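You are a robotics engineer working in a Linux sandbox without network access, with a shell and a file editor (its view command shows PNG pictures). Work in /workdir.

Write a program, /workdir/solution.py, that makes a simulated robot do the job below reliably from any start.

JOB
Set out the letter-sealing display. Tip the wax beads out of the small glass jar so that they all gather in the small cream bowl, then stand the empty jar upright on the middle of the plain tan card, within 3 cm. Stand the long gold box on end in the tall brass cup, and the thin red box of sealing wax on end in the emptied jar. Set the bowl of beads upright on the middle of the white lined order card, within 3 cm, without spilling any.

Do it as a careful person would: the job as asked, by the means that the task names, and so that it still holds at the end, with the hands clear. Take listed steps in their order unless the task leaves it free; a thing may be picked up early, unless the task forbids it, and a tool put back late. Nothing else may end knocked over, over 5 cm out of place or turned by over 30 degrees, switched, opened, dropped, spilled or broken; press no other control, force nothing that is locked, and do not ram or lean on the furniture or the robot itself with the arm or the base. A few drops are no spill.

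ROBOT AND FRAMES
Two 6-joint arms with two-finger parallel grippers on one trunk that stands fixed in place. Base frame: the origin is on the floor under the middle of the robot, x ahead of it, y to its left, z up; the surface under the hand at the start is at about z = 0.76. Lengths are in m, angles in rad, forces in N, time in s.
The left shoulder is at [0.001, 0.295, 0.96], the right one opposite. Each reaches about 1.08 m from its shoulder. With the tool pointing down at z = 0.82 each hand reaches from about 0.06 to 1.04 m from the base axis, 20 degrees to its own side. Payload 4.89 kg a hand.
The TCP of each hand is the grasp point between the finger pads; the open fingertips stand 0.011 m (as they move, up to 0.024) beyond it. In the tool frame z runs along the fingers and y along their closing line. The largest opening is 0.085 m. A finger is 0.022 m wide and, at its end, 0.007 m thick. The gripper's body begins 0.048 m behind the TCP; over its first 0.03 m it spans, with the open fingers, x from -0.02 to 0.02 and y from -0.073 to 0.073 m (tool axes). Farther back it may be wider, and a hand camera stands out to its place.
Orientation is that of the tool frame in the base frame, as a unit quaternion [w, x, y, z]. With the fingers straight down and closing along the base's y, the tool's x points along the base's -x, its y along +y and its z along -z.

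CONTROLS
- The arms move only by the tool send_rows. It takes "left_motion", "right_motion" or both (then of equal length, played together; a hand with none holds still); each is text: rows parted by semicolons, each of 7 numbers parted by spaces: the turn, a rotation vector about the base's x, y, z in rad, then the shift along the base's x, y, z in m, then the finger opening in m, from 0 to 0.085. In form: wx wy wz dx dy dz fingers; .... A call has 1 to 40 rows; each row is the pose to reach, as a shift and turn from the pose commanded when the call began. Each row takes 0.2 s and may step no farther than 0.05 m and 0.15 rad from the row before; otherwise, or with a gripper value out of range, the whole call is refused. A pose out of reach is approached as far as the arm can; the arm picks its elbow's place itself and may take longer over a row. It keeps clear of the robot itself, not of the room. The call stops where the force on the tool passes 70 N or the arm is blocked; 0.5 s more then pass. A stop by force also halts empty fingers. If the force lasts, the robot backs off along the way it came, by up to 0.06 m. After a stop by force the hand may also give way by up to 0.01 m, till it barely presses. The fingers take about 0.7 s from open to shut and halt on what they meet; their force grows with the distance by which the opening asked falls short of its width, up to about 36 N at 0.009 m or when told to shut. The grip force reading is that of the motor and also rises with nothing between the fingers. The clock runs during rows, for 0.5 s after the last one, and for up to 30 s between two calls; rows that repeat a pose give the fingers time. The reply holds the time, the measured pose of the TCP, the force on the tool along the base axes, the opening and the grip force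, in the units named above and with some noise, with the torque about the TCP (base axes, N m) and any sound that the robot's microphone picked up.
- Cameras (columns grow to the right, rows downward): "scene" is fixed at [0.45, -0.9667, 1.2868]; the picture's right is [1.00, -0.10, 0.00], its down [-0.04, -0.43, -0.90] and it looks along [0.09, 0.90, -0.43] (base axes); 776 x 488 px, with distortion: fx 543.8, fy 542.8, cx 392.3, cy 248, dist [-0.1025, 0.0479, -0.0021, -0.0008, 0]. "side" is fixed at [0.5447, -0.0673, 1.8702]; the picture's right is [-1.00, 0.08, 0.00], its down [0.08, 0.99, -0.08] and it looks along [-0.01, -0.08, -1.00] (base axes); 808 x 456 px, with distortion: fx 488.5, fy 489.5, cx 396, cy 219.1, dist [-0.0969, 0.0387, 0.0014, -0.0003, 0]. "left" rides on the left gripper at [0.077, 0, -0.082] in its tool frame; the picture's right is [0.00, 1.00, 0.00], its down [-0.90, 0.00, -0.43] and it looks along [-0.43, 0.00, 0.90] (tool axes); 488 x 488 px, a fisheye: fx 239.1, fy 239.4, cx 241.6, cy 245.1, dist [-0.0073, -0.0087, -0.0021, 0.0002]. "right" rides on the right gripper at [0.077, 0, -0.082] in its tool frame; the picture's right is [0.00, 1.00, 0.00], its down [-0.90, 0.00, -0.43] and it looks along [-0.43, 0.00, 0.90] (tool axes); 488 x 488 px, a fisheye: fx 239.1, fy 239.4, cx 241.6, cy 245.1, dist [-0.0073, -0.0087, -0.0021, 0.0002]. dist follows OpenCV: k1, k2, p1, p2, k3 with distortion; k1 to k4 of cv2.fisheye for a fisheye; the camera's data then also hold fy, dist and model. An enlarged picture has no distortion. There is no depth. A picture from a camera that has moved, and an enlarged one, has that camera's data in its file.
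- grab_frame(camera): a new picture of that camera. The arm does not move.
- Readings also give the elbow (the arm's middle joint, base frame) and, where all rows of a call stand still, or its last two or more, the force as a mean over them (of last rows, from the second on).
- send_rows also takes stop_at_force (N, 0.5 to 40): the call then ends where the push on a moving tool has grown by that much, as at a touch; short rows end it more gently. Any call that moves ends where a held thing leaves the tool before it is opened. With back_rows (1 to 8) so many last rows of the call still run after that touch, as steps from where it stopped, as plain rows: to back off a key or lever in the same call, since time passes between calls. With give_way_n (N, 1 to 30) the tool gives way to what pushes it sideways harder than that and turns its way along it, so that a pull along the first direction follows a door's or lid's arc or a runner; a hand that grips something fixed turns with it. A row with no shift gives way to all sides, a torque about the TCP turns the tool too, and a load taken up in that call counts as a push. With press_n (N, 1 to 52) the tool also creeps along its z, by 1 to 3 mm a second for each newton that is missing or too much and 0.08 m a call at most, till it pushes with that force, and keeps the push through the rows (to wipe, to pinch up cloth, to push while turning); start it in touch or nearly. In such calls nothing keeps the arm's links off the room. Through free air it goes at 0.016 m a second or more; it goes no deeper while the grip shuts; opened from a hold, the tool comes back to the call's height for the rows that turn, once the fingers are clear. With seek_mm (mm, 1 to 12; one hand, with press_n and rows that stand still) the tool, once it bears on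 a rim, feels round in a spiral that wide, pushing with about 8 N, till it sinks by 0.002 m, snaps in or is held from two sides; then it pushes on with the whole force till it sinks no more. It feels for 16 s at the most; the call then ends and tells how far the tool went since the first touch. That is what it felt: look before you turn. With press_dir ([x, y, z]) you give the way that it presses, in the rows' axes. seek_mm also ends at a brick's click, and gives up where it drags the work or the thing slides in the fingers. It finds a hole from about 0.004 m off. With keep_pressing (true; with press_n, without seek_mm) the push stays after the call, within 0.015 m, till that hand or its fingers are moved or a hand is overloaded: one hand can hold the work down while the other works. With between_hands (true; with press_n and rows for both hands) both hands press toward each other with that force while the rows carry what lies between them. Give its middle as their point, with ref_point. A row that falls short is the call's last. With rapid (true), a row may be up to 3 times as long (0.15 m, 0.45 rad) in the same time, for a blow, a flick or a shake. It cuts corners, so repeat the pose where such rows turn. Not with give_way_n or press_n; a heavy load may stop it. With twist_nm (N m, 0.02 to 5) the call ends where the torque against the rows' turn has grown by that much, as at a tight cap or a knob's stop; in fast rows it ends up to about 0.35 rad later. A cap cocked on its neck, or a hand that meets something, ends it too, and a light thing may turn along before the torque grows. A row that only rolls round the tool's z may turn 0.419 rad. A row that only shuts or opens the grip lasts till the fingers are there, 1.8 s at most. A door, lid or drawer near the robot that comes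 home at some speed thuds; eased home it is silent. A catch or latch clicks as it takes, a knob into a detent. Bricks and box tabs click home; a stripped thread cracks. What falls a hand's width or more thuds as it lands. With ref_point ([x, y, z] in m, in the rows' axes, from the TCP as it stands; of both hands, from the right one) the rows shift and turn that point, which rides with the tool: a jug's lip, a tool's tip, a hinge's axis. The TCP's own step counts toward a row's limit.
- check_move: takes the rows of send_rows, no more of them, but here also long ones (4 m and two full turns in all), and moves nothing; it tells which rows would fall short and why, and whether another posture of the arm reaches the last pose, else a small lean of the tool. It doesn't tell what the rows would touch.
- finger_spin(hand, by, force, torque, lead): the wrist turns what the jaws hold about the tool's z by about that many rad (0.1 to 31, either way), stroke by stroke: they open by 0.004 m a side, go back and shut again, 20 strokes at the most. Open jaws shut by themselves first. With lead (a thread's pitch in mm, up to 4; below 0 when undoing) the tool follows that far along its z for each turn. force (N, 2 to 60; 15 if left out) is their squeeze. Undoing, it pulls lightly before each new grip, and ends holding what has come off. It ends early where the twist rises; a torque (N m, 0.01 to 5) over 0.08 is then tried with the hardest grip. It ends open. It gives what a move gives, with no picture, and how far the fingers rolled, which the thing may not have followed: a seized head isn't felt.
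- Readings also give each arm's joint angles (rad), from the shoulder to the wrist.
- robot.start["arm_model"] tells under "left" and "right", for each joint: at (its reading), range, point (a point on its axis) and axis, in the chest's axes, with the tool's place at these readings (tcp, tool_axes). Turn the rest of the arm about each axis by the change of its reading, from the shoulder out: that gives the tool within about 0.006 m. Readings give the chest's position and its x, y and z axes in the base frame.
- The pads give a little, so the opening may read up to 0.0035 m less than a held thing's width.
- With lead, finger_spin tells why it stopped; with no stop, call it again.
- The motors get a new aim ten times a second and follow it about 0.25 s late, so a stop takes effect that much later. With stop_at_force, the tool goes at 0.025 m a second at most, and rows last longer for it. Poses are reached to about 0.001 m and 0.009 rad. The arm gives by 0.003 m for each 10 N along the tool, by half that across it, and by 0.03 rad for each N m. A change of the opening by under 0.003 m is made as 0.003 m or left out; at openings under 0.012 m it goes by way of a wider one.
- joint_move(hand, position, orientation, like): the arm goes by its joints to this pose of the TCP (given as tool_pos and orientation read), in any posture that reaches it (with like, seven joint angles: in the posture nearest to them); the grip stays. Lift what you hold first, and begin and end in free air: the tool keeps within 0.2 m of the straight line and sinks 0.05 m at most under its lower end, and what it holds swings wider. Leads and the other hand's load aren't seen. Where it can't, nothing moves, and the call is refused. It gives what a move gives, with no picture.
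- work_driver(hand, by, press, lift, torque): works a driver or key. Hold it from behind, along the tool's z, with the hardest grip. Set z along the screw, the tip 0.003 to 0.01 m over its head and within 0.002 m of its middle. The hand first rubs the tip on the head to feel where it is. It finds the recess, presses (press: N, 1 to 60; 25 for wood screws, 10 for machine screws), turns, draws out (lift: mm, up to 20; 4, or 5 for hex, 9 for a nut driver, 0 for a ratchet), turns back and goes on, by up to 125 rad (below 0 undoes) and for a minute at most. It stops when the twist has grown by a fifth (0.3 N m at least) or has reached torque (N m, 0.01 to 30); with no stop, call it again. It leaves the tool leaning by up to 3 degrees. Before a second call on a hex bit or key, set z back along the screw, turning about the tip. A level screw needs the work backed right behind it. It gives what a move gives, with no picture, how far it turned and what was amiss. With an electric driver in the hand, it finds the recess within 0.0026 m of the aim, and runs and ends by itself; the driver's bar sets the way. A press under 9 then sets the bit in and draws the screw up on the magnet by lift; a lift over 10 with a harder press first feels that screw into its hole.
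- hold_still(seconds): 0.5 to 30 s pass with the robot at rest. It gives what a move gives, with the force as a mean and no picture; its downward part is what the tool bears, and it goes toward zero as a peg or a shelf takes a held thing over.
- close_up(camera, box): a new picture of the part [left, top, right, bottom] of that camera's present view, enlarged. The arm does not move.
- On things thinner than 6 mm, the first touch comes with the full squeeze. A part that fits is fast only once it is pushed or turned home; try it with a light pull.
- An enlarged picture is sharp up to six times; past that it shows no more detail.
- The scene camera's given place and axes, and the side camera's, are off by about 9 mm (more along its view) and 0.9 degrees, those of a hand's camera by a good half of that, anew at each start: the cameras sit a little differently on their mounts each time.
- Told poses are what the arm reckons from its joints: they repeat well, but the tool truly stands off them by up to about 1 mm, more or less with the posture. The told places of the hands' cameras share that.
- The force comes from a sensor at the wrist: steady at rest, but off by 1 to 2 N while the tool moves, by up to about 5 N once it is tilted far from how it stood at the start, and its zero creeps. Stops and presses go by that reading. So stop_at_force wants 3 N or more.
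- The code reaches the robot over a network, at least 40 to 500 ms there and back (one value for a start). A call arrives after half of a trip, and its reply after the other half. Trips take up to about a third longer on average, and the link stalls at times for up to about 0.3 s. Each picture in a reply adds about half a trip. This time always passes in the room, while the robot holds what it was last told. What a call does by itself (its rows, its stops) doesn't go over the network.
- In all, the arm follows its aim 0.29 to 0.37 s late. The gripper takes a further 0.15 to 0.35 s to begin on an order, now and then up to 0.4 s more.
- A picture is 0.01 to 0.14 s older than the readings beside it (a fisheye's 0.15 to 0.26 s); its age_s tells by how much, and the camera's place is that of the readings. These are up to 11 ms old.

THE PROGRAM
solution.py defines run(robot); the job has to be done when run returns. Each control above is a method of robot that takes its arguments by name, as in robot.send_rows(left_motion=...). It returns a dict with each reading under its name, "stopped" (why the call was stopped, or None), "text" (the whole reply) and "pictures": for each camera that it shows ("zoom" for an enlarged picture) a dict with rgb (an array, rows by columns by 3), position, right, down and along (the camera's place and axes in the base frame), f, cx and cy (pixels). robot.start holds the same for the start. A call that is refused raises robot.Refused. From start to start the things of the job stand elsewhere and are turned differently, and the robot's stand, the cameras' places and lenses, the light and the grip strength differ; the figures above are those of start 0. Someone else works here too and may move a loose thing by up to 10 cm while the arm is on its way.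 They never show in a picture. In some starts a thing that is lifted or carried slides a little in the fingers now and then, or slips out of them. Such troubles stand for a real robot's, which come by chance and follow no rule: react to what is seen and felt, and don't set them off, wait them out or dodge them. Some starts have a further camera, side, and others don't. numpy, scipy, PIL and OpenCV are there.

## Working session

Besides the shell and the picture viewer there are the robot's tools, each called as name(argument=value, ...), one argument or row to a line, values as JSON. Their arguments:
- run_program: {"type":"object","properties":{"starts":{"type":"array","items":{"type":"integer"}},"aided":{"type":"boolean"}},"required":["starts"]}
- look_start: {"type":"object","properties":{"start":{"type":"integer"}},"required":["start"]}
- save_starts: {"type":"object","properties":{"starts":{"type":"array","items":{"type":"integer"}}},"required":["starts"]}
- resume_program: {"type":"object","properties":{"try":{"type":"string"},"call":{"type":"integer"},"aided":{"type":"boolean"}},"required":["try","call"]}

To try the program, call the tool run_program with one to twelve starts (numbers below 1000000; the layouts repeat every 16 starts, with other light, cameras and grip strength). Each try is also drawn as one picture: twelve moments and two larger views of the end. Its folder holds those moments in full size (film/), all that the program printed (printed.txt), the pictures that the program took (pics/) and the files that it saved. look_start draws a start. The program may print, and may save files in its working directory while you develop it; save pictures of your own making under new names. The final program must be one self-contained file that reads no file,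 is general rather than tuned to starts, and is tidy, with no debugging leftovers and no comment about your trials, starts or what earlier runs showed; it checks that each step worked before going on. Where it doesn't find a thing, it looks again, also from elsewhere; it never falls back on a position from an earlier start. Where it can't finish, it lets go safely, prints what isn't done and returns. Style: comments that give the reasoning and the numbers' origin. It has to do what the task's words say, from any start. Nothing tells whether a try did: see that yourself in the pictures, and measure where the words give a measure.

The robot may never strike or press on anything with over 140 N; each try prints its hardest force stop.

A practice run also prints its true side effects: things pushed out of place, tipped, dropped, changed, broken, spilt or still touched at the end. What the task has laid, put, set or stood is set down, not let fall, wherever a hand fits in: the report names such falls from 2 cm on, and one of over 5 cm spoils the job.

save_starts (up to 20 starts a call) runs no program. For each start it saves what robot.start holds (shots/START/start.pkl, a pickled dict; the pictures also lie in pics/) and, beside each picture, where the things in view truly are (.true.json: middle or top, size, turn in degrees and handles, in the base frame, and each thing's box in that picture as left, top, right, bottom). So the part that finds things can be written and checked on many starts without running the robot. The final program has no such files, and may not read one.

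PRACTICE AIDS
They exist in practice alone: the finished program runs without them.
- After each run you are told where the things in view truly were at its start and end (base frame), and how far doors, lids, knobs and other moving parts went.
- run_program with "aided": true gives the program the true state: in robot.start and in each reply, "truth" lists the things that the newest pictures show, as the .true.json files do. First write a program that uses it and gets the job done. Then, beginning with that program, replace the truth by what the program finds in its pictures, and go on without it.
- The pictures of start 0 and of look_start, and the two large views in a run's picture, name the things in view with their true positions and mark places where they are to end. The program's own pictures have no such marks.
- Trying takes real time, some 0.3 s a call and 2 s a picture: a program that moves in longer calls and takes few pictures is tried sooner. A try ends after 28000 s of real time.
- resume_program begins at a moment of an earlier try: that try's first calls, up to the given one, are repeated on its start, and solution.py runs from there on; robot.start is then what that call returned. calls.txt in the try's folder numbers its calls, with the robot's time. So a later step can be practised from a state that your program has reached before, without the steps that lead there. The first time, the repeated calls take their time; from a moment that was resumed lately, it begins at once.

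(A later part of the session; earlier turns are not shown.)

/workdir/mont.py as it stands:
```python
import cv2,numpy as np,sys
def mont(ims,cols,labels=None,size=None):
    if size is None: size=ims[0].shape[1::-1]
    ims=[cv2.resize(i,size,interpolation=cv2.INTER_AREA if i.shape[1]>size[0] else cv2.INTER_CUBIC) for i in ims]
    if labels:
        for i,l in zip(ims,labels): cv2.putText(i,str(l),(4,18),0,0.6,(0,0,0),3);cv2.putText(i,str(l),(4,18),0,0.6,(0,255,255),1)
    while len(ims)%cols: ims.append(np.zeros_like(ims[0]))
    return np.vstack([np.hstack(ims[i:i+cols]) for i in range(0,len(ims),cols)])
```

View /workdir/v/side0.png

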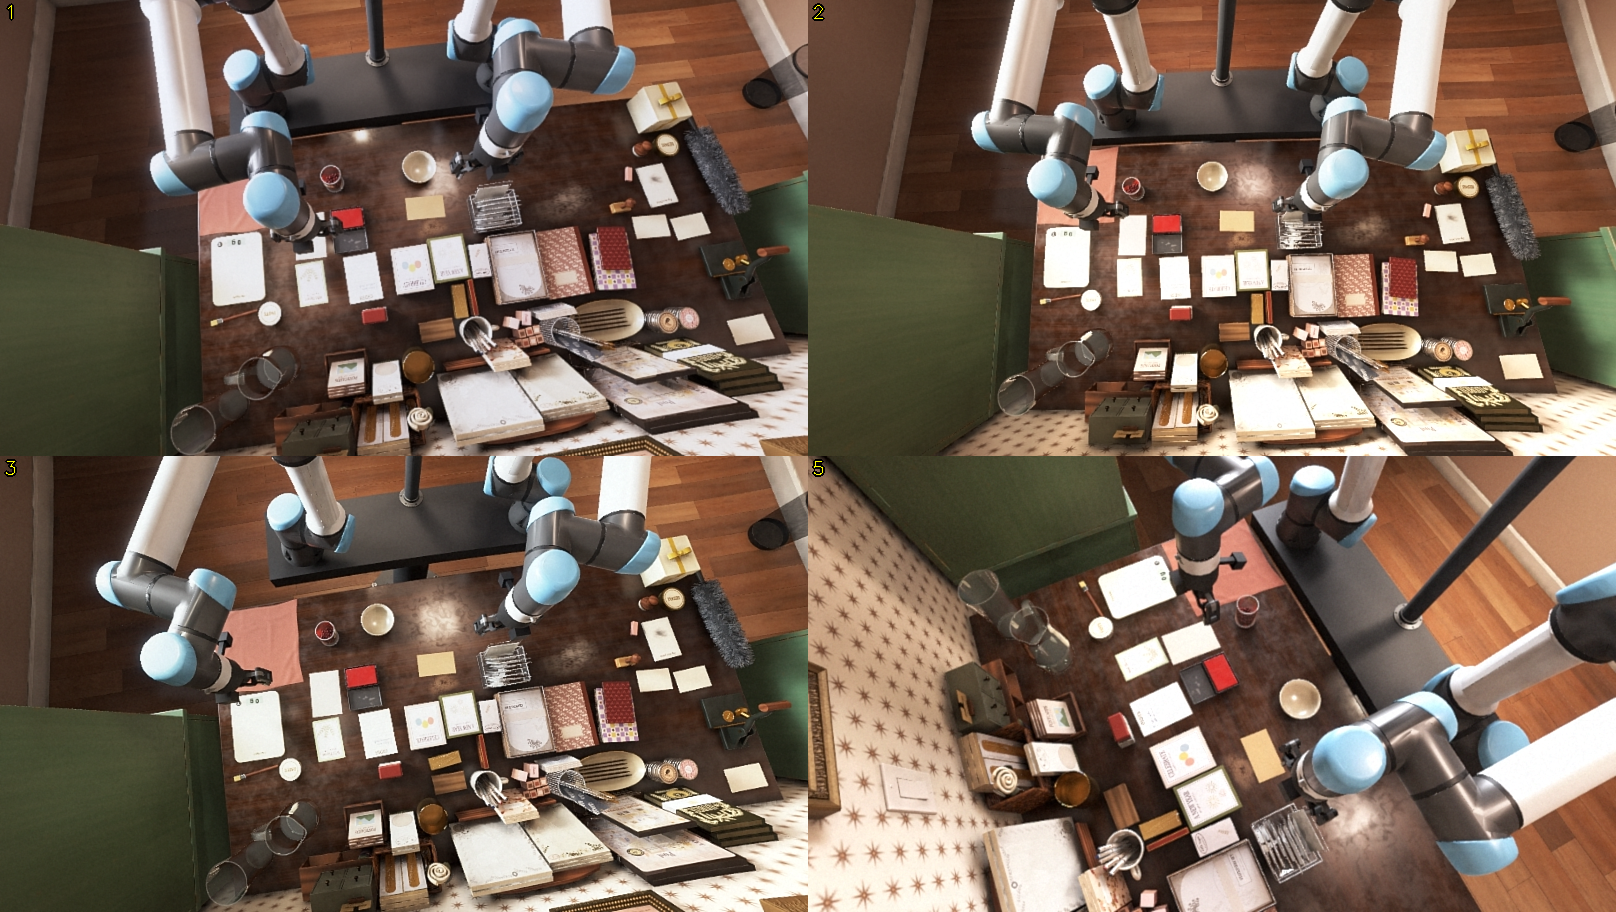

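View /workdir/v/side1.png

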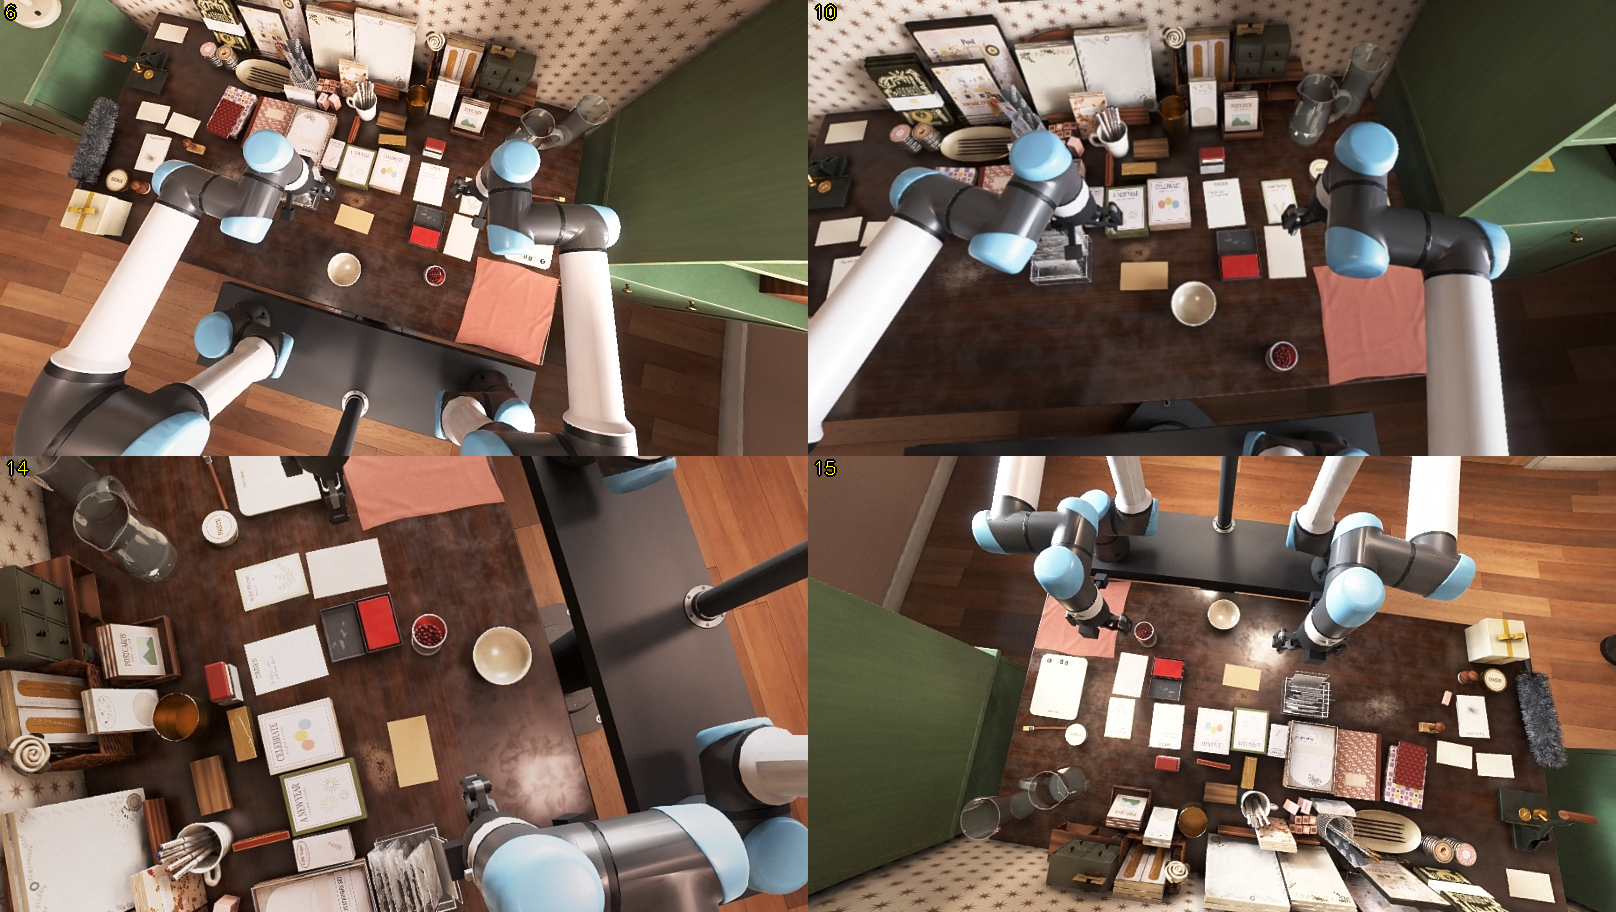

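View /workdir/v/scene0.png

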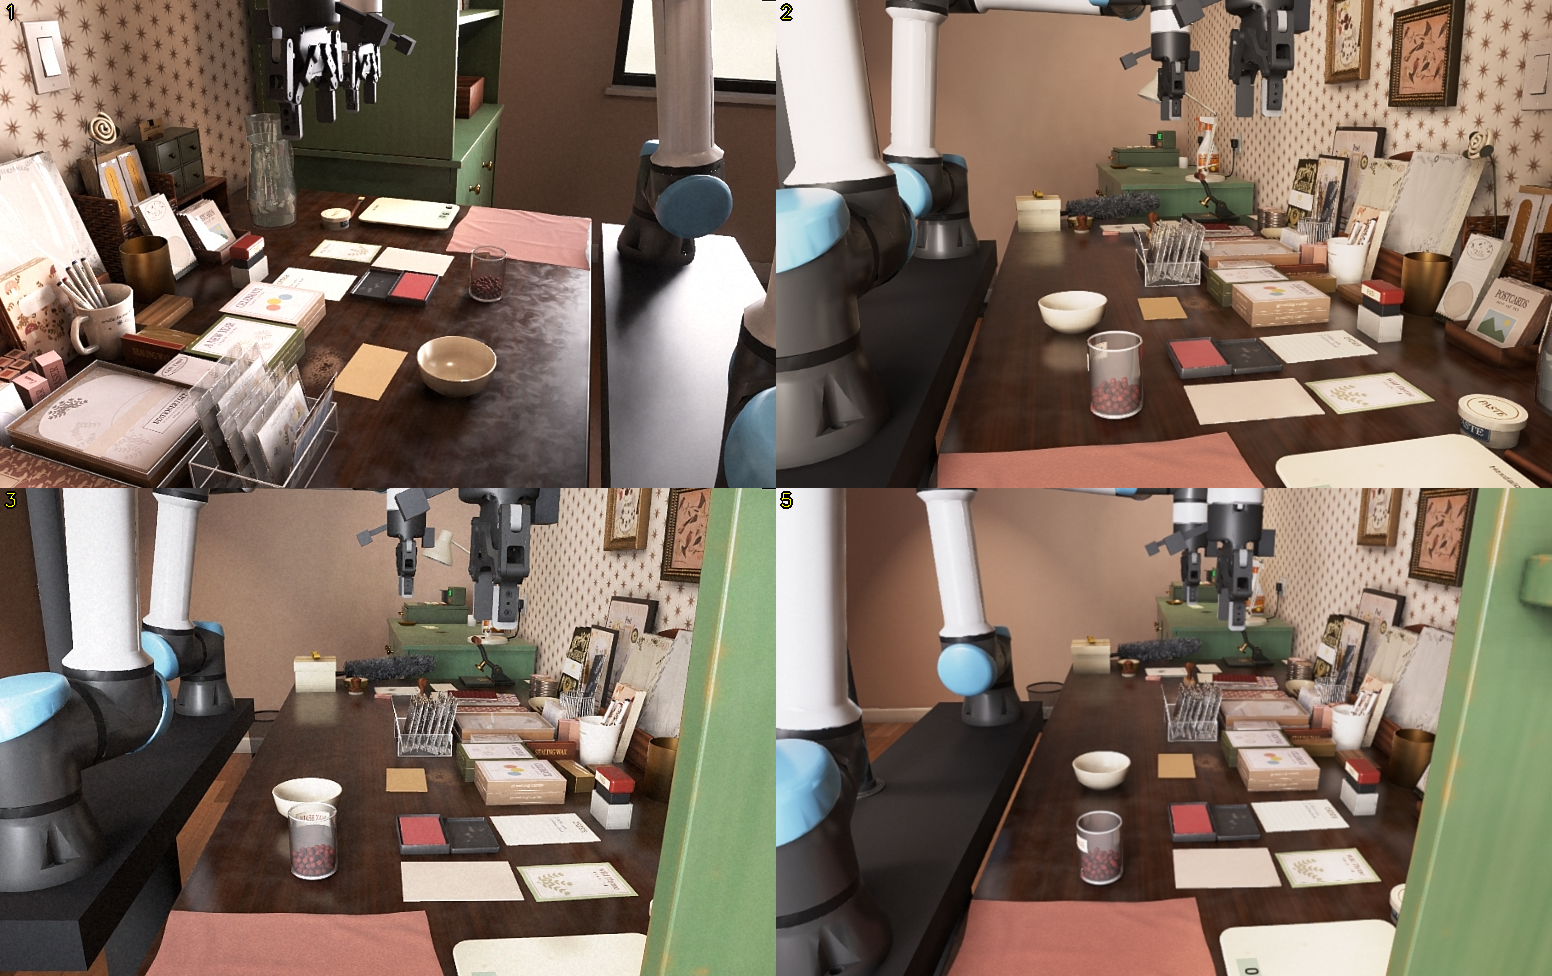

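```bash
cd /workdir; mkdir -p dev; cat > dev/base0.py <<'E'
import numpy as np, cv2, pickle, time
from scipy.spatial.transform import Rotation as Rot

def rotvec(v): return Rot.from_rotvec(v).as_matrix()
def logrot(R): return Rot.from_matrix(R).as_rotvec()
def quat2R(q): return Rot.from_quat([q[1],q[2],q[3],q[0]]).as_matrix()
def Rz(a): return rotvec([0,0,a])
def Ry(a): return rotvec([0,a,0])
def Rx(a): return rotvec([a,0,0])
DOWN=np.diag([-1.,1,-1])
def tool(head,tilt,roll=0):
    """leans by tilt toward heading; roll 0: camera underneath/behind"""
    return Rz(head)@Ry(-tilt)@DOWN@Rz(roll)
D=np.radians
class Bot:
    def __init__(s,robot):
        s.r=robot; s.last=robot.start; s.w={h:min(.085,robot.start[h+'_width']) for h in('left','right')}
        s.n=0
    def pose(s,h): return np.array(s.last[h+'_tool_pos']),quat2R(s.last[h+'_orientation'])
    def go(s,h,p=None,R=None,w=None,step=.045,turn=.13,**kw):
        p0,R0=s.pose(h)
        p=p0 if p is None else np.array(p,float); R=R0 if R is None else R
        if w is not None: s.w[h]=w
        rv=logrot(R@R0.T); d=p-p0
        n=int(max(1,np.ceil(np.linalg.norm(d)/step),np.ceil(np.linalg.norm(rv)/turn)))
        if n>40:
            s.go(h,p0+d/2,rotvec(rv/2)@R0,step=step,turn=turn,**kw); return s.go(h,p,R,step=step,turn=turn,**kw)
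        rows=';'.join(' '.join('%.5f'%x for x in [*(rv*k/n),*(d*k/n),s.w[h]]) for k in range(1,n+1))
        s.last=s.r.send_rows(**{h+'_motion':rows},**kw)
        p1,R1=s.pose(h)
        print(h,'go',np.round(p,3),'err %.4f %.3f'%(np.linalg.norm(p1-p),np.linalg.norm(logrot(R1@R.T))),s.last['stopped'],s.last[h+'_joint angles'],'t',s.last['time'],list(s.last['pictures']))
        return s.last
    def snap(s,cam,name,box=None):
        r=s.r.grab_frame(camera=cam) if box is None else s.r.close_up(camera=cam,box=box)
        pic=r['pictures'][cam if box is None else 'zoom']
        pickle.dump({'pic':pic,'read':{k:v for k,v in r.items() if k!='pictures'},'last':{k:v for k,v in s.last.items() if k!='pictures'}},open(name+'.pkl','wb'))
        return r
E
cat > dev/e1.py <<'E'
def run(robot):
    b=Bot(robot)
    r=b.snap('scene','z_scene_hand',[260,0,420,160]); print(r['text'], {k:v for k,v in r['pictures']['zoom'].items() if k!='rgb'}, r['pictures']['zoom']['rgb'].shape)
    b.go('left',[.45,.45,1.15])
    print(b.last['text'])
    b.go('right',[.5,-.1,1.05],tool(0,0)); r=b.snap('right','a0'); print(r['text'])
    b.go('right',[.7,-.1,1.05],tool(0,0)); b.snap('right','a1')
    b.go('right',[.8,0,1.0],tool(0,D(10))); b.snap('right','a2')
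    r=b.snap('right','a2z',[140,140,340,340]); print(r['text'], {k:v for k,v in r['pictures']['zoom'].items() if k!='rgb'}, r['pictures']['zoom']['rgb'].shape)
    b.go('right',[.8,-.05,1.0],tool(0,D(25),D(90))); b.snap('right','a3')
    b.snap('scene','z_scene_hand2',[400,50,640,290])
    b.go('right',[.85,-.05,1.0],tool(0,D(30),D(175))); b.snap('right','a4')
    b.snap('scene','z_scene_hand3',[400,50,640,290])
    b.go('right',[.92,-.05,1.0],tool(D(10),D(40),D(175))); b.snap('right','a5')
    b.snap('right','a5z',[140,140,340,340])
    b.go('right',[.85,.06,1.0],tool(D(10),D(40),D(175))); b.snap('right','a6')
    b.snap('right','a6z',[140,140,340,340])
    b.go('right',[.6,-.1,1.05],tool(0,D(30),D(175))); b.snap('right','a7')
    b.snap('scene','z_cup',[500,160,700,330])
E
cat dev/base0.py dev/e1.py > solution.py
```

```text
(no output)
```

run_program(
  starts=[0],
  aided=true,
)

```text
start 0: the program ran to its end; ended at 21 s after 24 calls; force stops 0; side effects: none; picture: runs/002_start0/film.png
truly, at the start (base frame, m): wax bead jar middle [0.408, -0.303, 0.802], turned 60.0 degrees; small bowl middle [0.336, -0.167, 0.784], turned 78.0 degrees; kraft card middle [0.55, 0.03, 0.76], turned -93.0 degrees; gold sticker box middle [0.867, 0.083, 0.775], turned -92.0 degrees; brass cup top [1.024, -0.077, 0.764], turned -90.0 degrees; sealing wax box middle [0.887, -0.027, 0.783], turned 8.0 degrees; bead jar top [0.408, -0.303, 0.764], turned 60.0 degrees; order card middle [0.75, -0.205, 0.76], turned -88.0 degrees; sticker pack middle [0.546, 0.245, 0.817], turned -90.0 degrees; sticker pack middle [0.574, 0.25, 0.819], turned -90.0 degrees; sticker pack middle [0.588, 0.255, 0.821], turned -90.0 degrees; sticker pack middle [0.632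, 0.232, 0.825], turned -90.0 degrees; ink pad middle [0.59, -0.23, 0.768], turned -90.0 degrees; sticker pack middle [0.616, 0.248, 0.817], turned -90.0 degrees; sticker pack middle [0.602, 0.263, 0.817], turned -90.0 degrees; backing card middle [0.59, -0.36, 0.761], turned -92.0 degrees
truly, at the end (base frame, m): wax bead jar middle [0.408, -0.303, 0.802], turned 60.0 degrees; small bowl middle [0.336, -0.167, 0.784], turned 78.0 degrees; kraft card middle [0.55, 0.03, 0.76], turned -93.0 degrees; gold sticker box middle [0.867, 0.083, 0.775], turned -92.0 degrees; brass cup top [1.024, -0.077, 0.764], turned -90.0 degrees; sealing wax box middle [0.887, -0.027, 0.783], turned 8.0 degrees; bead jar top [0.408, -0.303, 0.764], turned 60.0 degrees; order card middle [0.75, -0.205, 0.76], turned -88.0 degrees; self inking stamp middle [0.87, -0.18, 0.808], turned -90.0 degrees; greeting card box middle [0.749, -0.048, 0.793], turned -90.0 degrees; black ink pen middle [0.98, 0.084, 0.836], turned -91.0 degrees; paper rose middle [1.109, -0.1, 0.932], turned -87.0 degrees; greeting card box middle [0.749, -0.048, 0.771], turned -90.0 degrees; blue ink pen middle [0.982, 0.094, 0.836], turned -91.0 degrees; wooden stamp block middle [0.943, 0.0, 0.77], turned -89.0 degrees; stamp frame middle [0.87, -0.18, 0.781], slid to -0.0 (shut 0.0, open 0.014)
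truly, parts that move: stamp frame slides from 0 (shut) to 14 (open) mm: -0 at the start, -0 to -0 on the way, -0 at the end
2.94 times; it has an f, cx and cy of its own {'position': array([ 0.45  , -0.9667,  1.2868]), 'right': array([ 0.9951, -0.0991,  0.    ]), 'down': array([-0.0428, -0.4299, -0.9018]), 'along': array([ 0.0893,  0.8974, -0.4321]), 'f': 1601.1, 'cx': 545.3, 'cy': 747.4, 'age_s': 0.095} (487, 776, 3)
left go [0.45 0.45 1.15] err 0.0001 0.004 None [-0.429, -0.295, 0.0, 1.801, 1.504, 1.567, -0.429] t 2.9 []
time: 2.9
left_tool_pos: [0.4501, 0.45, 1.15]
left_orientation: [0.0, 0.0, 1.0, -0.002]
left_wrist_force: [0.2, -0.3, 0.6]
left_wrist_torque: [0.04, -0.01, 0.0]
left_width: 0.0851
left_grip_force: 0.2
left_joint angles: [-0.429, -0.295, 0.0, 1.801, 1.504, 1.567, -0.429]
left_elbow: [-0.05, 0.3621, 1.367]
right_tool_pos: [0.4723, -0.3016, 1.1411]
right_orientation: [0.0, 0.0, 1.0, 0.0]
right_wrist_force: [0.4, 0.0, 0.4]
right_wrist_torque: [0.0, 0.04, 0.0]
right_width: 0.0851
right_grip_force: 0.0
right_joint angles: [-0.038, -0.201, 0.0, 1.754, 1.555, 1.571, -0.038]
right_elbow: [-0.025, -0.4098, 1.3759]
left joints allow a turn about the tool's z of: [2.618, -3.491]
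chest position: [-0.0001, 0.0002, 0.9598]
chest axes: [[1.0, 0.0001, 0.0], [-0.0001, 1.0, 0.0], [0.0, 0.0, 1.0]]
right go [ 0.5  -0.1   1.05] err 0.0007 0.004 None [0.382, 0.108, 0.0, 1.695, 1.801, 1.574, 0.382] t 4.7 []
taken
right go [ 0.7  -0.1   1.05] err 0.0007 0.003 None [0.274, 0.525, 0.0, 1.136, 1.66, 1.569, 0.274] t 6.8 []
right go [0.8 0.  1. ] err 0.0006 0.003 None [0.375, 0.829, 0.0, 0.805, 1.796, 1.632, 0.37] t 8.7 []
2.12 times; it has an f, cx and cy of its own {'position': array([ 7.097e-01, -6.000e-04,  1.066e+00]), 'right': array([-8.0e-04,  1.0e+00,  4.1e-03]), 'down': array([ 0.8152, -0.0017,  0.5791]), 'along': array([ 0.5791,  0.0039, -0.8152]), 'f': 507.4, 'cx': 248.3, 'cy': 258.0, 'age_s': 0.226} (488, 488, 3)
right go [ 0.8  -0.05  1.  ] err 0.0006 0.007 None [0.344, 0.658, 0.0, 1.22, 2.293, 1.717, 1.885] t 12.7 []
right go [ 0.85 -0.05  1.  ] err 0.0085 0.277 None [0.323, 0.726, 0.0, 1.14, 2.354, 1.709, 3.061] t 16.2 []
right go [ 0.92 -0.05  1.  ] err 0.0483 0.162 None [0.302, 0.768, 0.0, 1.105, 2.443, 1.674, 3.058] t 17.8 []
right go [0.85 0.06 1.  ] err 0.1072 0.156 None [0.311, 0.771, 0.0, 1.107, 2.459, 1.674, 3.06] t 19.3 []
right go [ 0.6  -0.1   1.05] err 0.2602 0.270 None [0.309, 0.721, 0.0, 1.189, 2.492, 1.67, 3.061] t 20.9 []
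```

```bash
cd /workdir; ls runs/002_start0 runs/002_start0/pics runs/002_start0/film; cat runs/002_start0/calls.txt | cut -c1-200 | head -8; python3 -c "
import pickle
from mont import *
g=lambda n:pickle.load(open(f'runs/002_start0/{n}.pkl','rb'))['pic']['rgb'][...,::-1].copy()
ns=['a0','a1','a2','a2z','a3','a4']
cv2.imwrite('v/a.png',mont([g(n) for n in ns],3,ns))
ns=['z_scene_hand','z_scene_hand2','z_scene_hand3','z_cup']
cv2.imwrite('v/b.png',mont([g(n) for n in ns],2,ns))
"
```

```text
runs/002_start0:
a0.pkl
a1.pkl
a2.pkl
a2z.pkl
a3.pkl
a4.pkl
a5.pkl
a5z.pkl
a6.pkl
a6z.pkl
a7.pkl
calls.txt
film
film.png
pics
printed.txt
solution.py
z_cup.pkl
z_scene_hand.pkl
z_scene_hand2.pkl
z_scene_hand3.pkl

runs/002_start0/film:
00_0s.png
01_0s.png
02_7s.png
03_7s.png
04_7s.png
05_13s.png
06_13s.png
07_18s.png
08_18s.png
09_18s.png
10_21s.png
11_21s.png

runs/002_start0/pics:
000_left.json
000_left.png
000_right.json
000_right.png
000_scene.json
000_scene.png
000_side.json
000_side.png
001_zoom.json
001_zoom.png
004_right.json
004_right.png
007_right.json
007_right.png
009_right.json
009_right.png
010_zoom.json
010_zoom.png
013_right.json
013_right.png
014_zoom.json
014_zoom.png
016_right.json
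016_right.png
017_zoom.json
017_zoom.png
020_right.json
020_right.png
021_zoom.json
021_zoom.png
023_right.json
023_right.png
024_zoom.json
024_zoom.png
026_right.json
026_right.png
027_zoom.json
027_zoom.png
1 0.1 s close_up
2 2.9 s send_rows
3 4.7 s send_rows
4 4.9 s grab_frame
5 6.8 s send_rows
6 7.0 s grab_frame
7 8.7 s send_rows
8 8.9 s grab_frame
```

View /workdir/v/a.png

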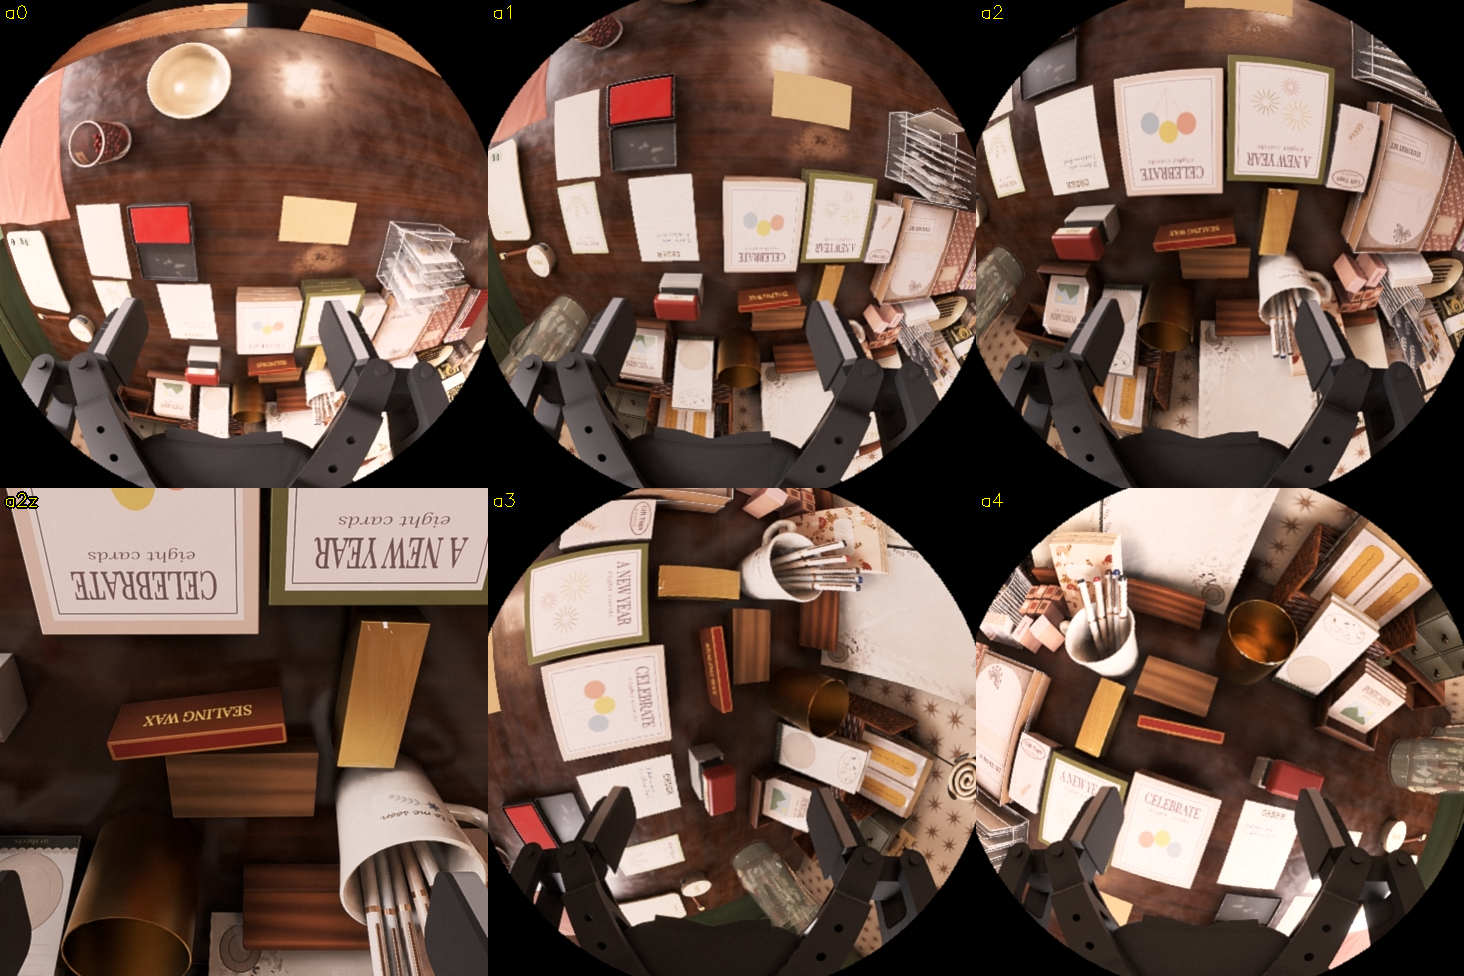

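View /workdir/v/b.png

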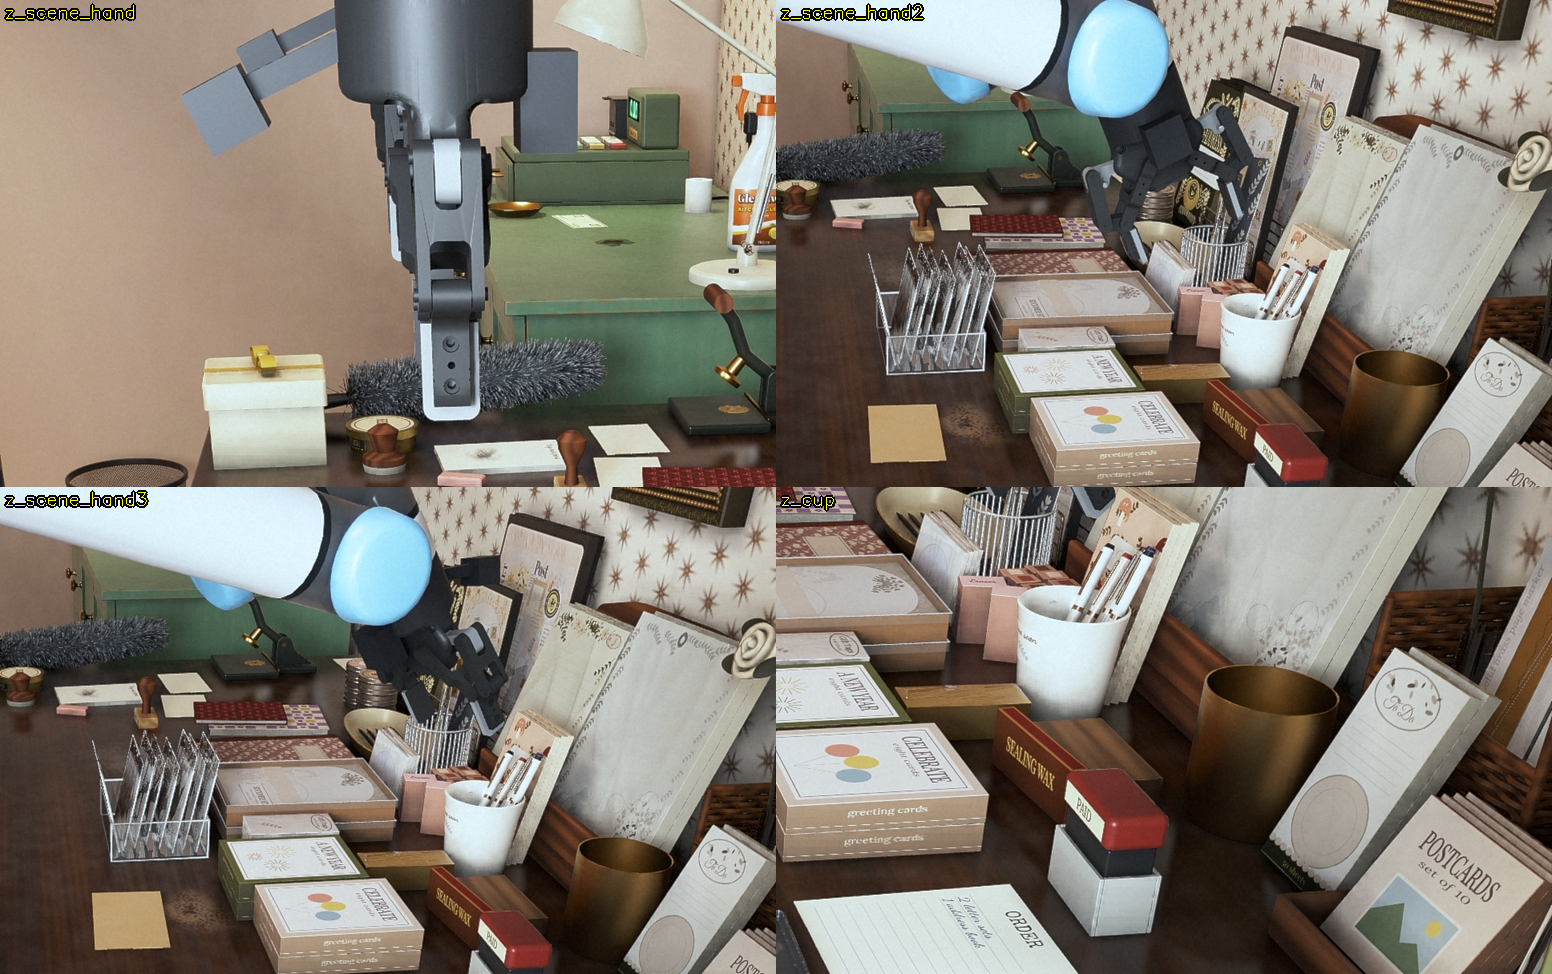

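```bash
cd /workdir; cat > camlib.py <<'E'
import numpy as np, cv2, pickle
class Cam:
    def __init__(s,p):
        s.rgb=p['rgb']; s.c=np.array(p['position'],float)
        M=np.column_stack([p['right'],p['down'],p['along']]); U,_,Vt=np.linalg.svd(M); s.R=U@Vt
        s.f=np.array([p['f'],p.get('fy',p['f'])]); s.pp=np.array([p['cx'],p['cy']]); s.model=p.get('model'); s.k=np.array(p.get('dist',[]),float)
    def proj(s,P):
        Q=(np.asarray(P,float)-s.c)@s.R
        if s.model=='fisheye':
            r=np.hypot(Q[...,0],Q[...,1])+1e-12; t=np.arctan2(r,Q[...,2]); t2=t*t; k=s.k
            m=t*(1+t2*(k[0]+t2*(k[1]+t2*(k[2]+t2*k[3]))))/r
            return Q[...,:2]*m[...,None]*s.f+s.pp
        x=Q[...,0]/Q[...,2]; y=Q[...,1]/Q[...,2]
        if s.model=='radial':
            k1,k2,p1,p2,k3=s.k; r2=x*x+y*y; g=1+r2*(k1+r2*(k2+r2*k3))
            x,y=x*g+2*p1*x*y+p2*(r2+2*x*x),y*g+p1*(r2+2*y*y)+2*p2*x*y
        return np.stack([x,y],-1)*s.f+s.pp
    def ray(s,uv):
        m=(np.asarray(uv,float)-s.pp)/s.f
        if s.model=='fisheye':
            rd=np.hypot(m[...,0],m[...,1])+1e-12; t=rd.copy(); k=s.k
            for _ in range(10):
                t2=t*t; t=rd/(1+t2*(k[0]+t2*(k[1]+t2*(k[2]+t2*k[3]))))
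            d=np.concatenate([m*(np.sin(t)/rd)[...,None],np.cos(t)[...,None]],-1)
        else:
            if s.model=='radial':
                m=cv2.undistortPoints(m.reshape(-1,1,2),np.eye(3),s.k).reshape(m.shape)
            d=np.concatenate([m,np.ones(m.shape[:-1]+(1,))],-1); d/=np.linalg.norm(d,axis=-1,keepdims=True)
        return d@s.R.T
    def hit(s,uv,z,ax=2):
        d=s.ray(uv); return s.c+d*((z-s.c[ax])/d[...,ax])[...,None]
def tri(cams,uvs):
    A=np.zeros((3,3));b=np.zeros(3)
    for c,u in zip(cams,uvs):
        d=c.ray(u);M=np.eye(3)-np.outer(d,d);A+=M;b+=M@c.c
    return np.linalg.solve(A,b)
def load(f): return Cam(pickle.load(open(f,'rb'))['pic'])
E
python3 -c "
from camlib import *
np.set_printoptions(precision=4,suppress=True)
c=load('runs/002_start0/z_scene_hand.pkl')
t=np.array([0.4722,-0.3016,1.1411])
off=c.hit([452,420],t[1]-0.05,1)-t; print('tip',off)
for n,u,dy in [('cam bl',(217,155),-.015),('cam br',(270,122),-.015),('cam tl',(181,95),-.015),('cam tr',(235,66),-.015),('stalk',(335,10),0),('base l',(338,85),0),('base r',(527,90),0),('box br',(578,152),-.02),('box bl',(516,152),-.02),('box tr',(577,50),-.02),('link l',(390,150),-.06),('link r',(492,150),-.06),('link l',(412,280),-.06),('link r',(487,280),-.06),('pad',(422,322),-.05),('pad r',(480,400),-.05)]:
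    print(n,c.hit(u,t[1]+dy,1)-t-[off[0],0,0])
c=load('runs/002_start0/z_cup.pkl')
for n,u in [('rim l',(1205-776,690-487)),('rim r',(1340-776,692-487)),('base l',(1188-776,810-487))]:
    print(n,c.hit(u,-0.077,1))
for n,u in [('mug l',(1017-776,605-487)),('mug r',(1130-776,608-487)),('base l',(1020-776,700-487)),('base r',(1108-776,700-487)),('pen',(1155-776,548-487)),('pen',(1110-776,545-487))]:
    print(n,c.hit(u,0.083,1))
for n,u in [('stamp top',(1115-776,795-487)),('stamp base',(1105-776,915-487))]:
    print(n,c.hit(u,-0.18,1))
for n,u in [('todo top',(1450-776,662-487)),('todo base',(1295-776,878-487))]:
    print(n,c.hit(u,-0.16,1))
"
```

```text
tip [ 0.0027 -0.05   -0.008 ]
cam bl [-0.0846 -0.015   0.0863]
cam br [-0.064  -0.015   0.0978]
cam tl [-0.0959 -0.015   0.1074]
cam tr [-0.0753 -0.015   0.1172]
stalk [-0.0379  0.      0.1357]
base l [-0.0382  0.      0.1097]
base r [0.0342 0.     0.1075]
box br [ 0.0519 -0.02    0.0866]
box bl [ 0.0281 -0.02    0.0868]
box tr [ 0.0512 -0.02    0.1223]
link l [-0.0199 -0.06    0.0915]
link r [ 0.0163 -0.06    0.0912]
link l [-0.0137 -0.06    0.0466]
link r [ 0.0138 -0.06    0.0462]
pad [-0.0104 -0.05    0.0296]
pad r [ 0.011  -0.05   -0.0005]
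rim l [ 0.9699 -0.077   0.8739]
rim r [ 1.0678 -0.077   0.8681]
base l [ 0.9749 -0.077   0.7811]
mug l [0.8975 0.083  0.8783]
mug r [0.9888 0.083  0.8724]
base l [0.9106 0.083  0.7976]
base r [0.9835 0.083  0.7944]
pen [1.0006 0.083  0.9207]
pen [0.9644 0.083  0.9243]
stamp top [ 0.8647 -0.18    0.8528]
stamp base [ 0.8721 -0.18    0.7652]
todo top [ 1.0782 -0.16    0.9246]
todo base [ 1.01   -0.16    0.7728]
```

```bash
cd /workdir; cat > dev/p0_head.py <<'E'
import numpy as np
import cv2
from scipy.ndimage import map_coordinates
from scipy.optimize import least_squares, minimize
from scipy.spatial.transform import Rotation

TABLE = 0.76
UP = np.array([0.0, 0.0, 1.0])
OPEN = 0.085
rad = np.radians
norm = np.linalg.norm


class Trouble(Exception):
    """A step did not work out; the message says what was seen or felt."""


def turn(vector):
    return Rotation.from_rotvec(vector).as_matrix()


def turn_of(matrix):
    return Rotation.from_matrix(matrix).as_rotvec()


def level(heading):
    return np.array([np.cos(heading), np.sin(heading), 0.0])


def wrap(angle):
    return (angle + np.pi) % (2 * np.pi) - np.pi


def leaning(heading, lean, camera_up):
    """Tool axes with a level closing line and fingers `lean` off plumb, toward `heading`."""
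    z = np.sin(lean) * level(heading) - np.cos(lean) * UP
    y = level(heading + np.pi / 2) * (-1 if camera_up else 1)
    return np.column_stack([np.cross(y, z), y, z])

E
cat > dev/p1_arm.py <<'E'

class Arm:
    """Kinematics and motion of one arm. The left arm is the mirror image of the right one."""

    def __init__(self, robot, side):
        self.robot, self.side = robot, side
        self.mirror = np.array([1.0, 1.0 if side == "right" else -1.0, 1.0])
        model = robot.start["arm_model"][side]
        point, axis = np.array(model["point"]), np.array(model["axis"])
        across = lambda v: norm(v - (v @ axis[1]) * axis[1])
        self.base = (point[0] + robot.start["chest position"]) * self.mirror
        self.upper, self.fore = across(point[3] - point[1]), across(point[4] - point[3])
        self.offset = abs((point[5] - point[0]) @ axis[1])
        self.wrist = abs((point[6] - point[5]) @ axis[5])
        self.hand = abs((model["tcp"] - point[5]) @ axis[6])
        self.limits = np.delete(np.array(model["range"]), 2, 0)
        self.reply = robot.start
        self.p, self.R = self.measured()
        self.opening = min(OPEN, self.read("width"))
        self.mount = np.zeros(6)

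    def read(self, name):
        return np.array(self.reply[f"{self.side}_{name}"])

    def measured(self):
        return self.read("tool_pos"), Rotation.from_quat(np.roll(self.read("orientation"), -1)).as_matrix()

    def solve(self, p, R):
        """Joint angles (elbow up, wrist as at the start) and the arm's joints' places, or None."""
        x, z = R[:, 0] * self.mirror, R[:, 2] * self.mirror
        w = p * self.mirror - self.hand * z - self.base
        out = np.hypot(w[0], w[1])
        if out < self.offset + 0.02:
            return None
        pan = np.arctan2(w[1], w[0]) - np.arcsin(self.offset / out)
        u, n = level(pan), level(pan + np.pi / 2)
        e = np.cross(z, n)
        e /= norm(e) + 1e-12
        v = w - self.wrist * e
        bend = ((v @ u) ** 2 + v[2] ** 2 - self.upper ** 2 - self.fore ** 2) / (2 * self.upper * self.fore)
        if abs(bend) > 1:
            return None
        elbow = np.arccos(bend)
        lift = np.arctan2(v @ u, v[2]) - np.arctan2(self.fore * np.sin(elbow), self.upper + self.fore * bend)
        q = np.array([pan, lift, elbow, lift + elbow - np.arctan2(-e[2], e @ u),
                      np.arccos(np.clip(z @ n, -1, 1)), np.arctan2(x @ np.cross(e, z), -x @ e)])
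        joints = [self.upper * (np.sin(lift) * u + np.cos(lift) * UP), v - self.offset * n, v, w]
        return q, (np.array(joints) + self.base) * self.mirror

    def axes_at(self, q):
        """The tool's axes at these joint angles."""
        u, n = level(q[0]), level(q[0] + np.pi / 2)
        pitch = q[1] + q[2] - q[3]
        e = np.cos(pitch) * u - np.sin(pitch) * UP
        z = np.sin(q[4]) * np.cross(n, e) + np.cos(q[4]) * n
        x = (np.sin(q[5]) * np.cross(e, z) - np.cos(q[5]) * e) * self.mirror
        z = z * self.mirror
        return np.column_stack([x, np.cross(z, x), z])

    def slack(self, p, R):
        """Least angle left before a joint's limit, a stretched elbow or a flat wrist; < 0: out of reach."""
        found = self.solve(p, R)
        if found is None:
            return -1.0
        q = found[0]
        return min(np.min(q - self.limits[:, 0]), np.min(self.limits[:, 1] - q), q[2] - 0.2,
                   np.pi / 2 - abs(q[4] - np.pi / 2) - 0.25)

    def play(self, poses, **options):
        """Send poses as rows; returns why the robot stopped, or None."""
        for first in range(0, len(poses), 40):
            part = poses[first:first + 40]
            rows = [[*turn_of(R @ self.R.T), *(p - self.p), self.opening] for p, R in part]
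            text = ";".join(" ".join(f"{v:.5f}" for v in row) for row in rows)
            self.reply = self.robot.send_rows(**{self.side + "_motion": text}, **options)
            self.p, self.R = part[-1]
            p, R = self.measured()
            astray = norm(p - self.p) > 0.006 or norm(turn_of(R @ self.R.T)) > 0.04
            if self.reply["stopped"] or astray:
                self.p, self.R = p, R
                return self.reply["stopped"] or "the arm fell short"
        return None

    def follow(self, path, speed=0.2, spin=0.6, **options):
        """Follow a fine list of poses at up to `speed` m/s and `spin` rad/s, easing in and out."""
        path = [(self.p, self.R)] + list(path)
        legs = [max(norm(b[0] - a[0]) / speed, norm(turn_of(b[1] @ a[1].T)) / spin, 1e-6)
                for a, b in zip(path, path[1:])]
        clock = np.concatenate([[0], np.cumsum(legs)])
        count = int(np.ceil(clock[-1] / 0.2)) + (2 if clock[-1] > 0.3 else 0)
        index = np.arange(count)
        pace = np.minimum(np.minimum(index + 1, count - index), 3).astype(float)
        poses = []
        for t in np.cumsum(pace) / pace.sum() * clock[-1]:
            k = min(np.searchsorted(clock, t) - 1, len(legs) - 1)
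            (p0, R0), (p1, R1), s = path[k], path[k + 1], (t - clock[k]) / legs[k]
            poses.append((p0 + s * (p1 - p0), turn(s * turn_of(R1 @ R0.T)) @ R0))
        return self.play(poses, **options)

    def swing_path(self, start, end):
        """A straight line on which the wrist turns joint by joint, so that it stays inside its limits."""
        qa, qb = self.solve(*start)[0], self.solve(*end)[0]
        return [(start[0] + s * (end[0] - start[0]), self.axes_at(qa + s * (qb - qa)))
                for s in np.linspace(0, 1, 17)[1:]]

    def swing(self, p, R, **options):
        return self.follow(self.swing_path((self.p, self.R), (np.asarray(p, float), R)), **options)

    def line(self, p, R=None, **options):
        return self.follow([(np.asarray(p, float), self.R if R is None else R)], **options)

    def fingers(self, opening):
        self.opening = float(np.clip(opening, 0, OPEN))
        self.play([(self.p, self.R)] * 2)
        return float(self.read("width"))

    def rest(self, seconds=0.5):
        self.reply = self.robot.hold_still(seconds=seconds)
        return self.read("wrist_force")

E
cat > dev/e2.py <<'E'
import pickle
def snap(robot,arm,name,box=None):
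    r=robot.grab_frame(camera=arm.side) if box is None else robot.close_up(camera=arm.side,box=box)
    pic=r['pictures'][arm.side if box is None else 'zoom']
    pickle.dump({'pic':pic,'read':{k:v for k,v in r.items() if k!='pictures'},'last':{k:v for k,v in arm.reply.items() if k!='pictures'}},open(name+'.pkl','wb'))
    return r
CAM=np.array([.077,0,-.082])
def run(robot):
    arms={s:Arm(robot,s) for s in('left','right')}
    for a in arms.values():
        print(a.base,a.upper,a.fore,a.offset,a.wrist,a.hand,a.solve(a.p,a.R)[0],a.read('joint angles'))
    park=lambda a:(np.array([.42,-.45,1.15])*a.mirror,leaning(0,0,False))
    arms['left'].swing(*park(arms['left']))
    for side in('right','left'):
        a=arms[side]; m=a.mirror[1]
        views=[((.36,-.2,1.15),0,0,False),((.42,.05,1.12),20,0,False),((.6,-.15,1.1),0,10,False),((.66,0,1.1),100,20,True),((.72,-.05,1.12),50,30,True),((.86,-.02,1.1),50,30,True),((.84,-.16,1.1),45,35,True),((.58,-.2,1.12),80,40,True),((.62,-.1,1.1),-70,20,True),((.85,-.05,1.1),-10,35,True)]
        for i,(c,h,l,up) in enumerate(views):
            R=leaning(rad(h)*m,rad(l),up); p=np.array(c)*a.mirror-R@CAM
            if a.slack(p,R)<0: print('skip',i); continue
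            st=a.swing(p,R); e=a.measured(); a.rest(); e2=a.measured()
            print(side,i,st,np.round(a.solve(p,R)[0],3),a.read('joint angles'),'%.4f %.4f | %.4f %.4f'%(norm(e[0]-p),norm(turn_of(e[1]@R.T)),norm(e2[0]-p),norm(turn_of(e2[1]@R.T))),a.read('wrist_force'),a.reply['time'])
            r=snap(robot,a,f'{side}{i}')
            if side=='right' and i in(5,6,9): snap(robot,a,f'z{side}{i}',[130,110,350,330])
        print(list(r))
        a.swing(*park(a))
    print(robot.check_move(right_motion='0 0 0 0.2 0 0 0.08;0 0 0 0.8 0 0 0.08'))
    print(robot.check_move(right_motion='0 0 0 0.2 0 0 0.08;0 0 0 0.3 0 0 0.08'))
    print(robot.check_move(right_motion='0 0 0 -0.2 0 -0.2 0.08;0 0 0 -0.25 0 -0.3 0.08'))
    for w in(.06,.04,.02,.0):
        print(w,a.fingers(w),a.read('grip_force'),a.reply['time']); a.rest(); print(a.read('width')); snap(robot,a,f'w{int(w*1000)}')
E
cat dev/p0_head.py dev/p1_arm.py dev/e2.py > solution.py
```

```text
(no output)
```

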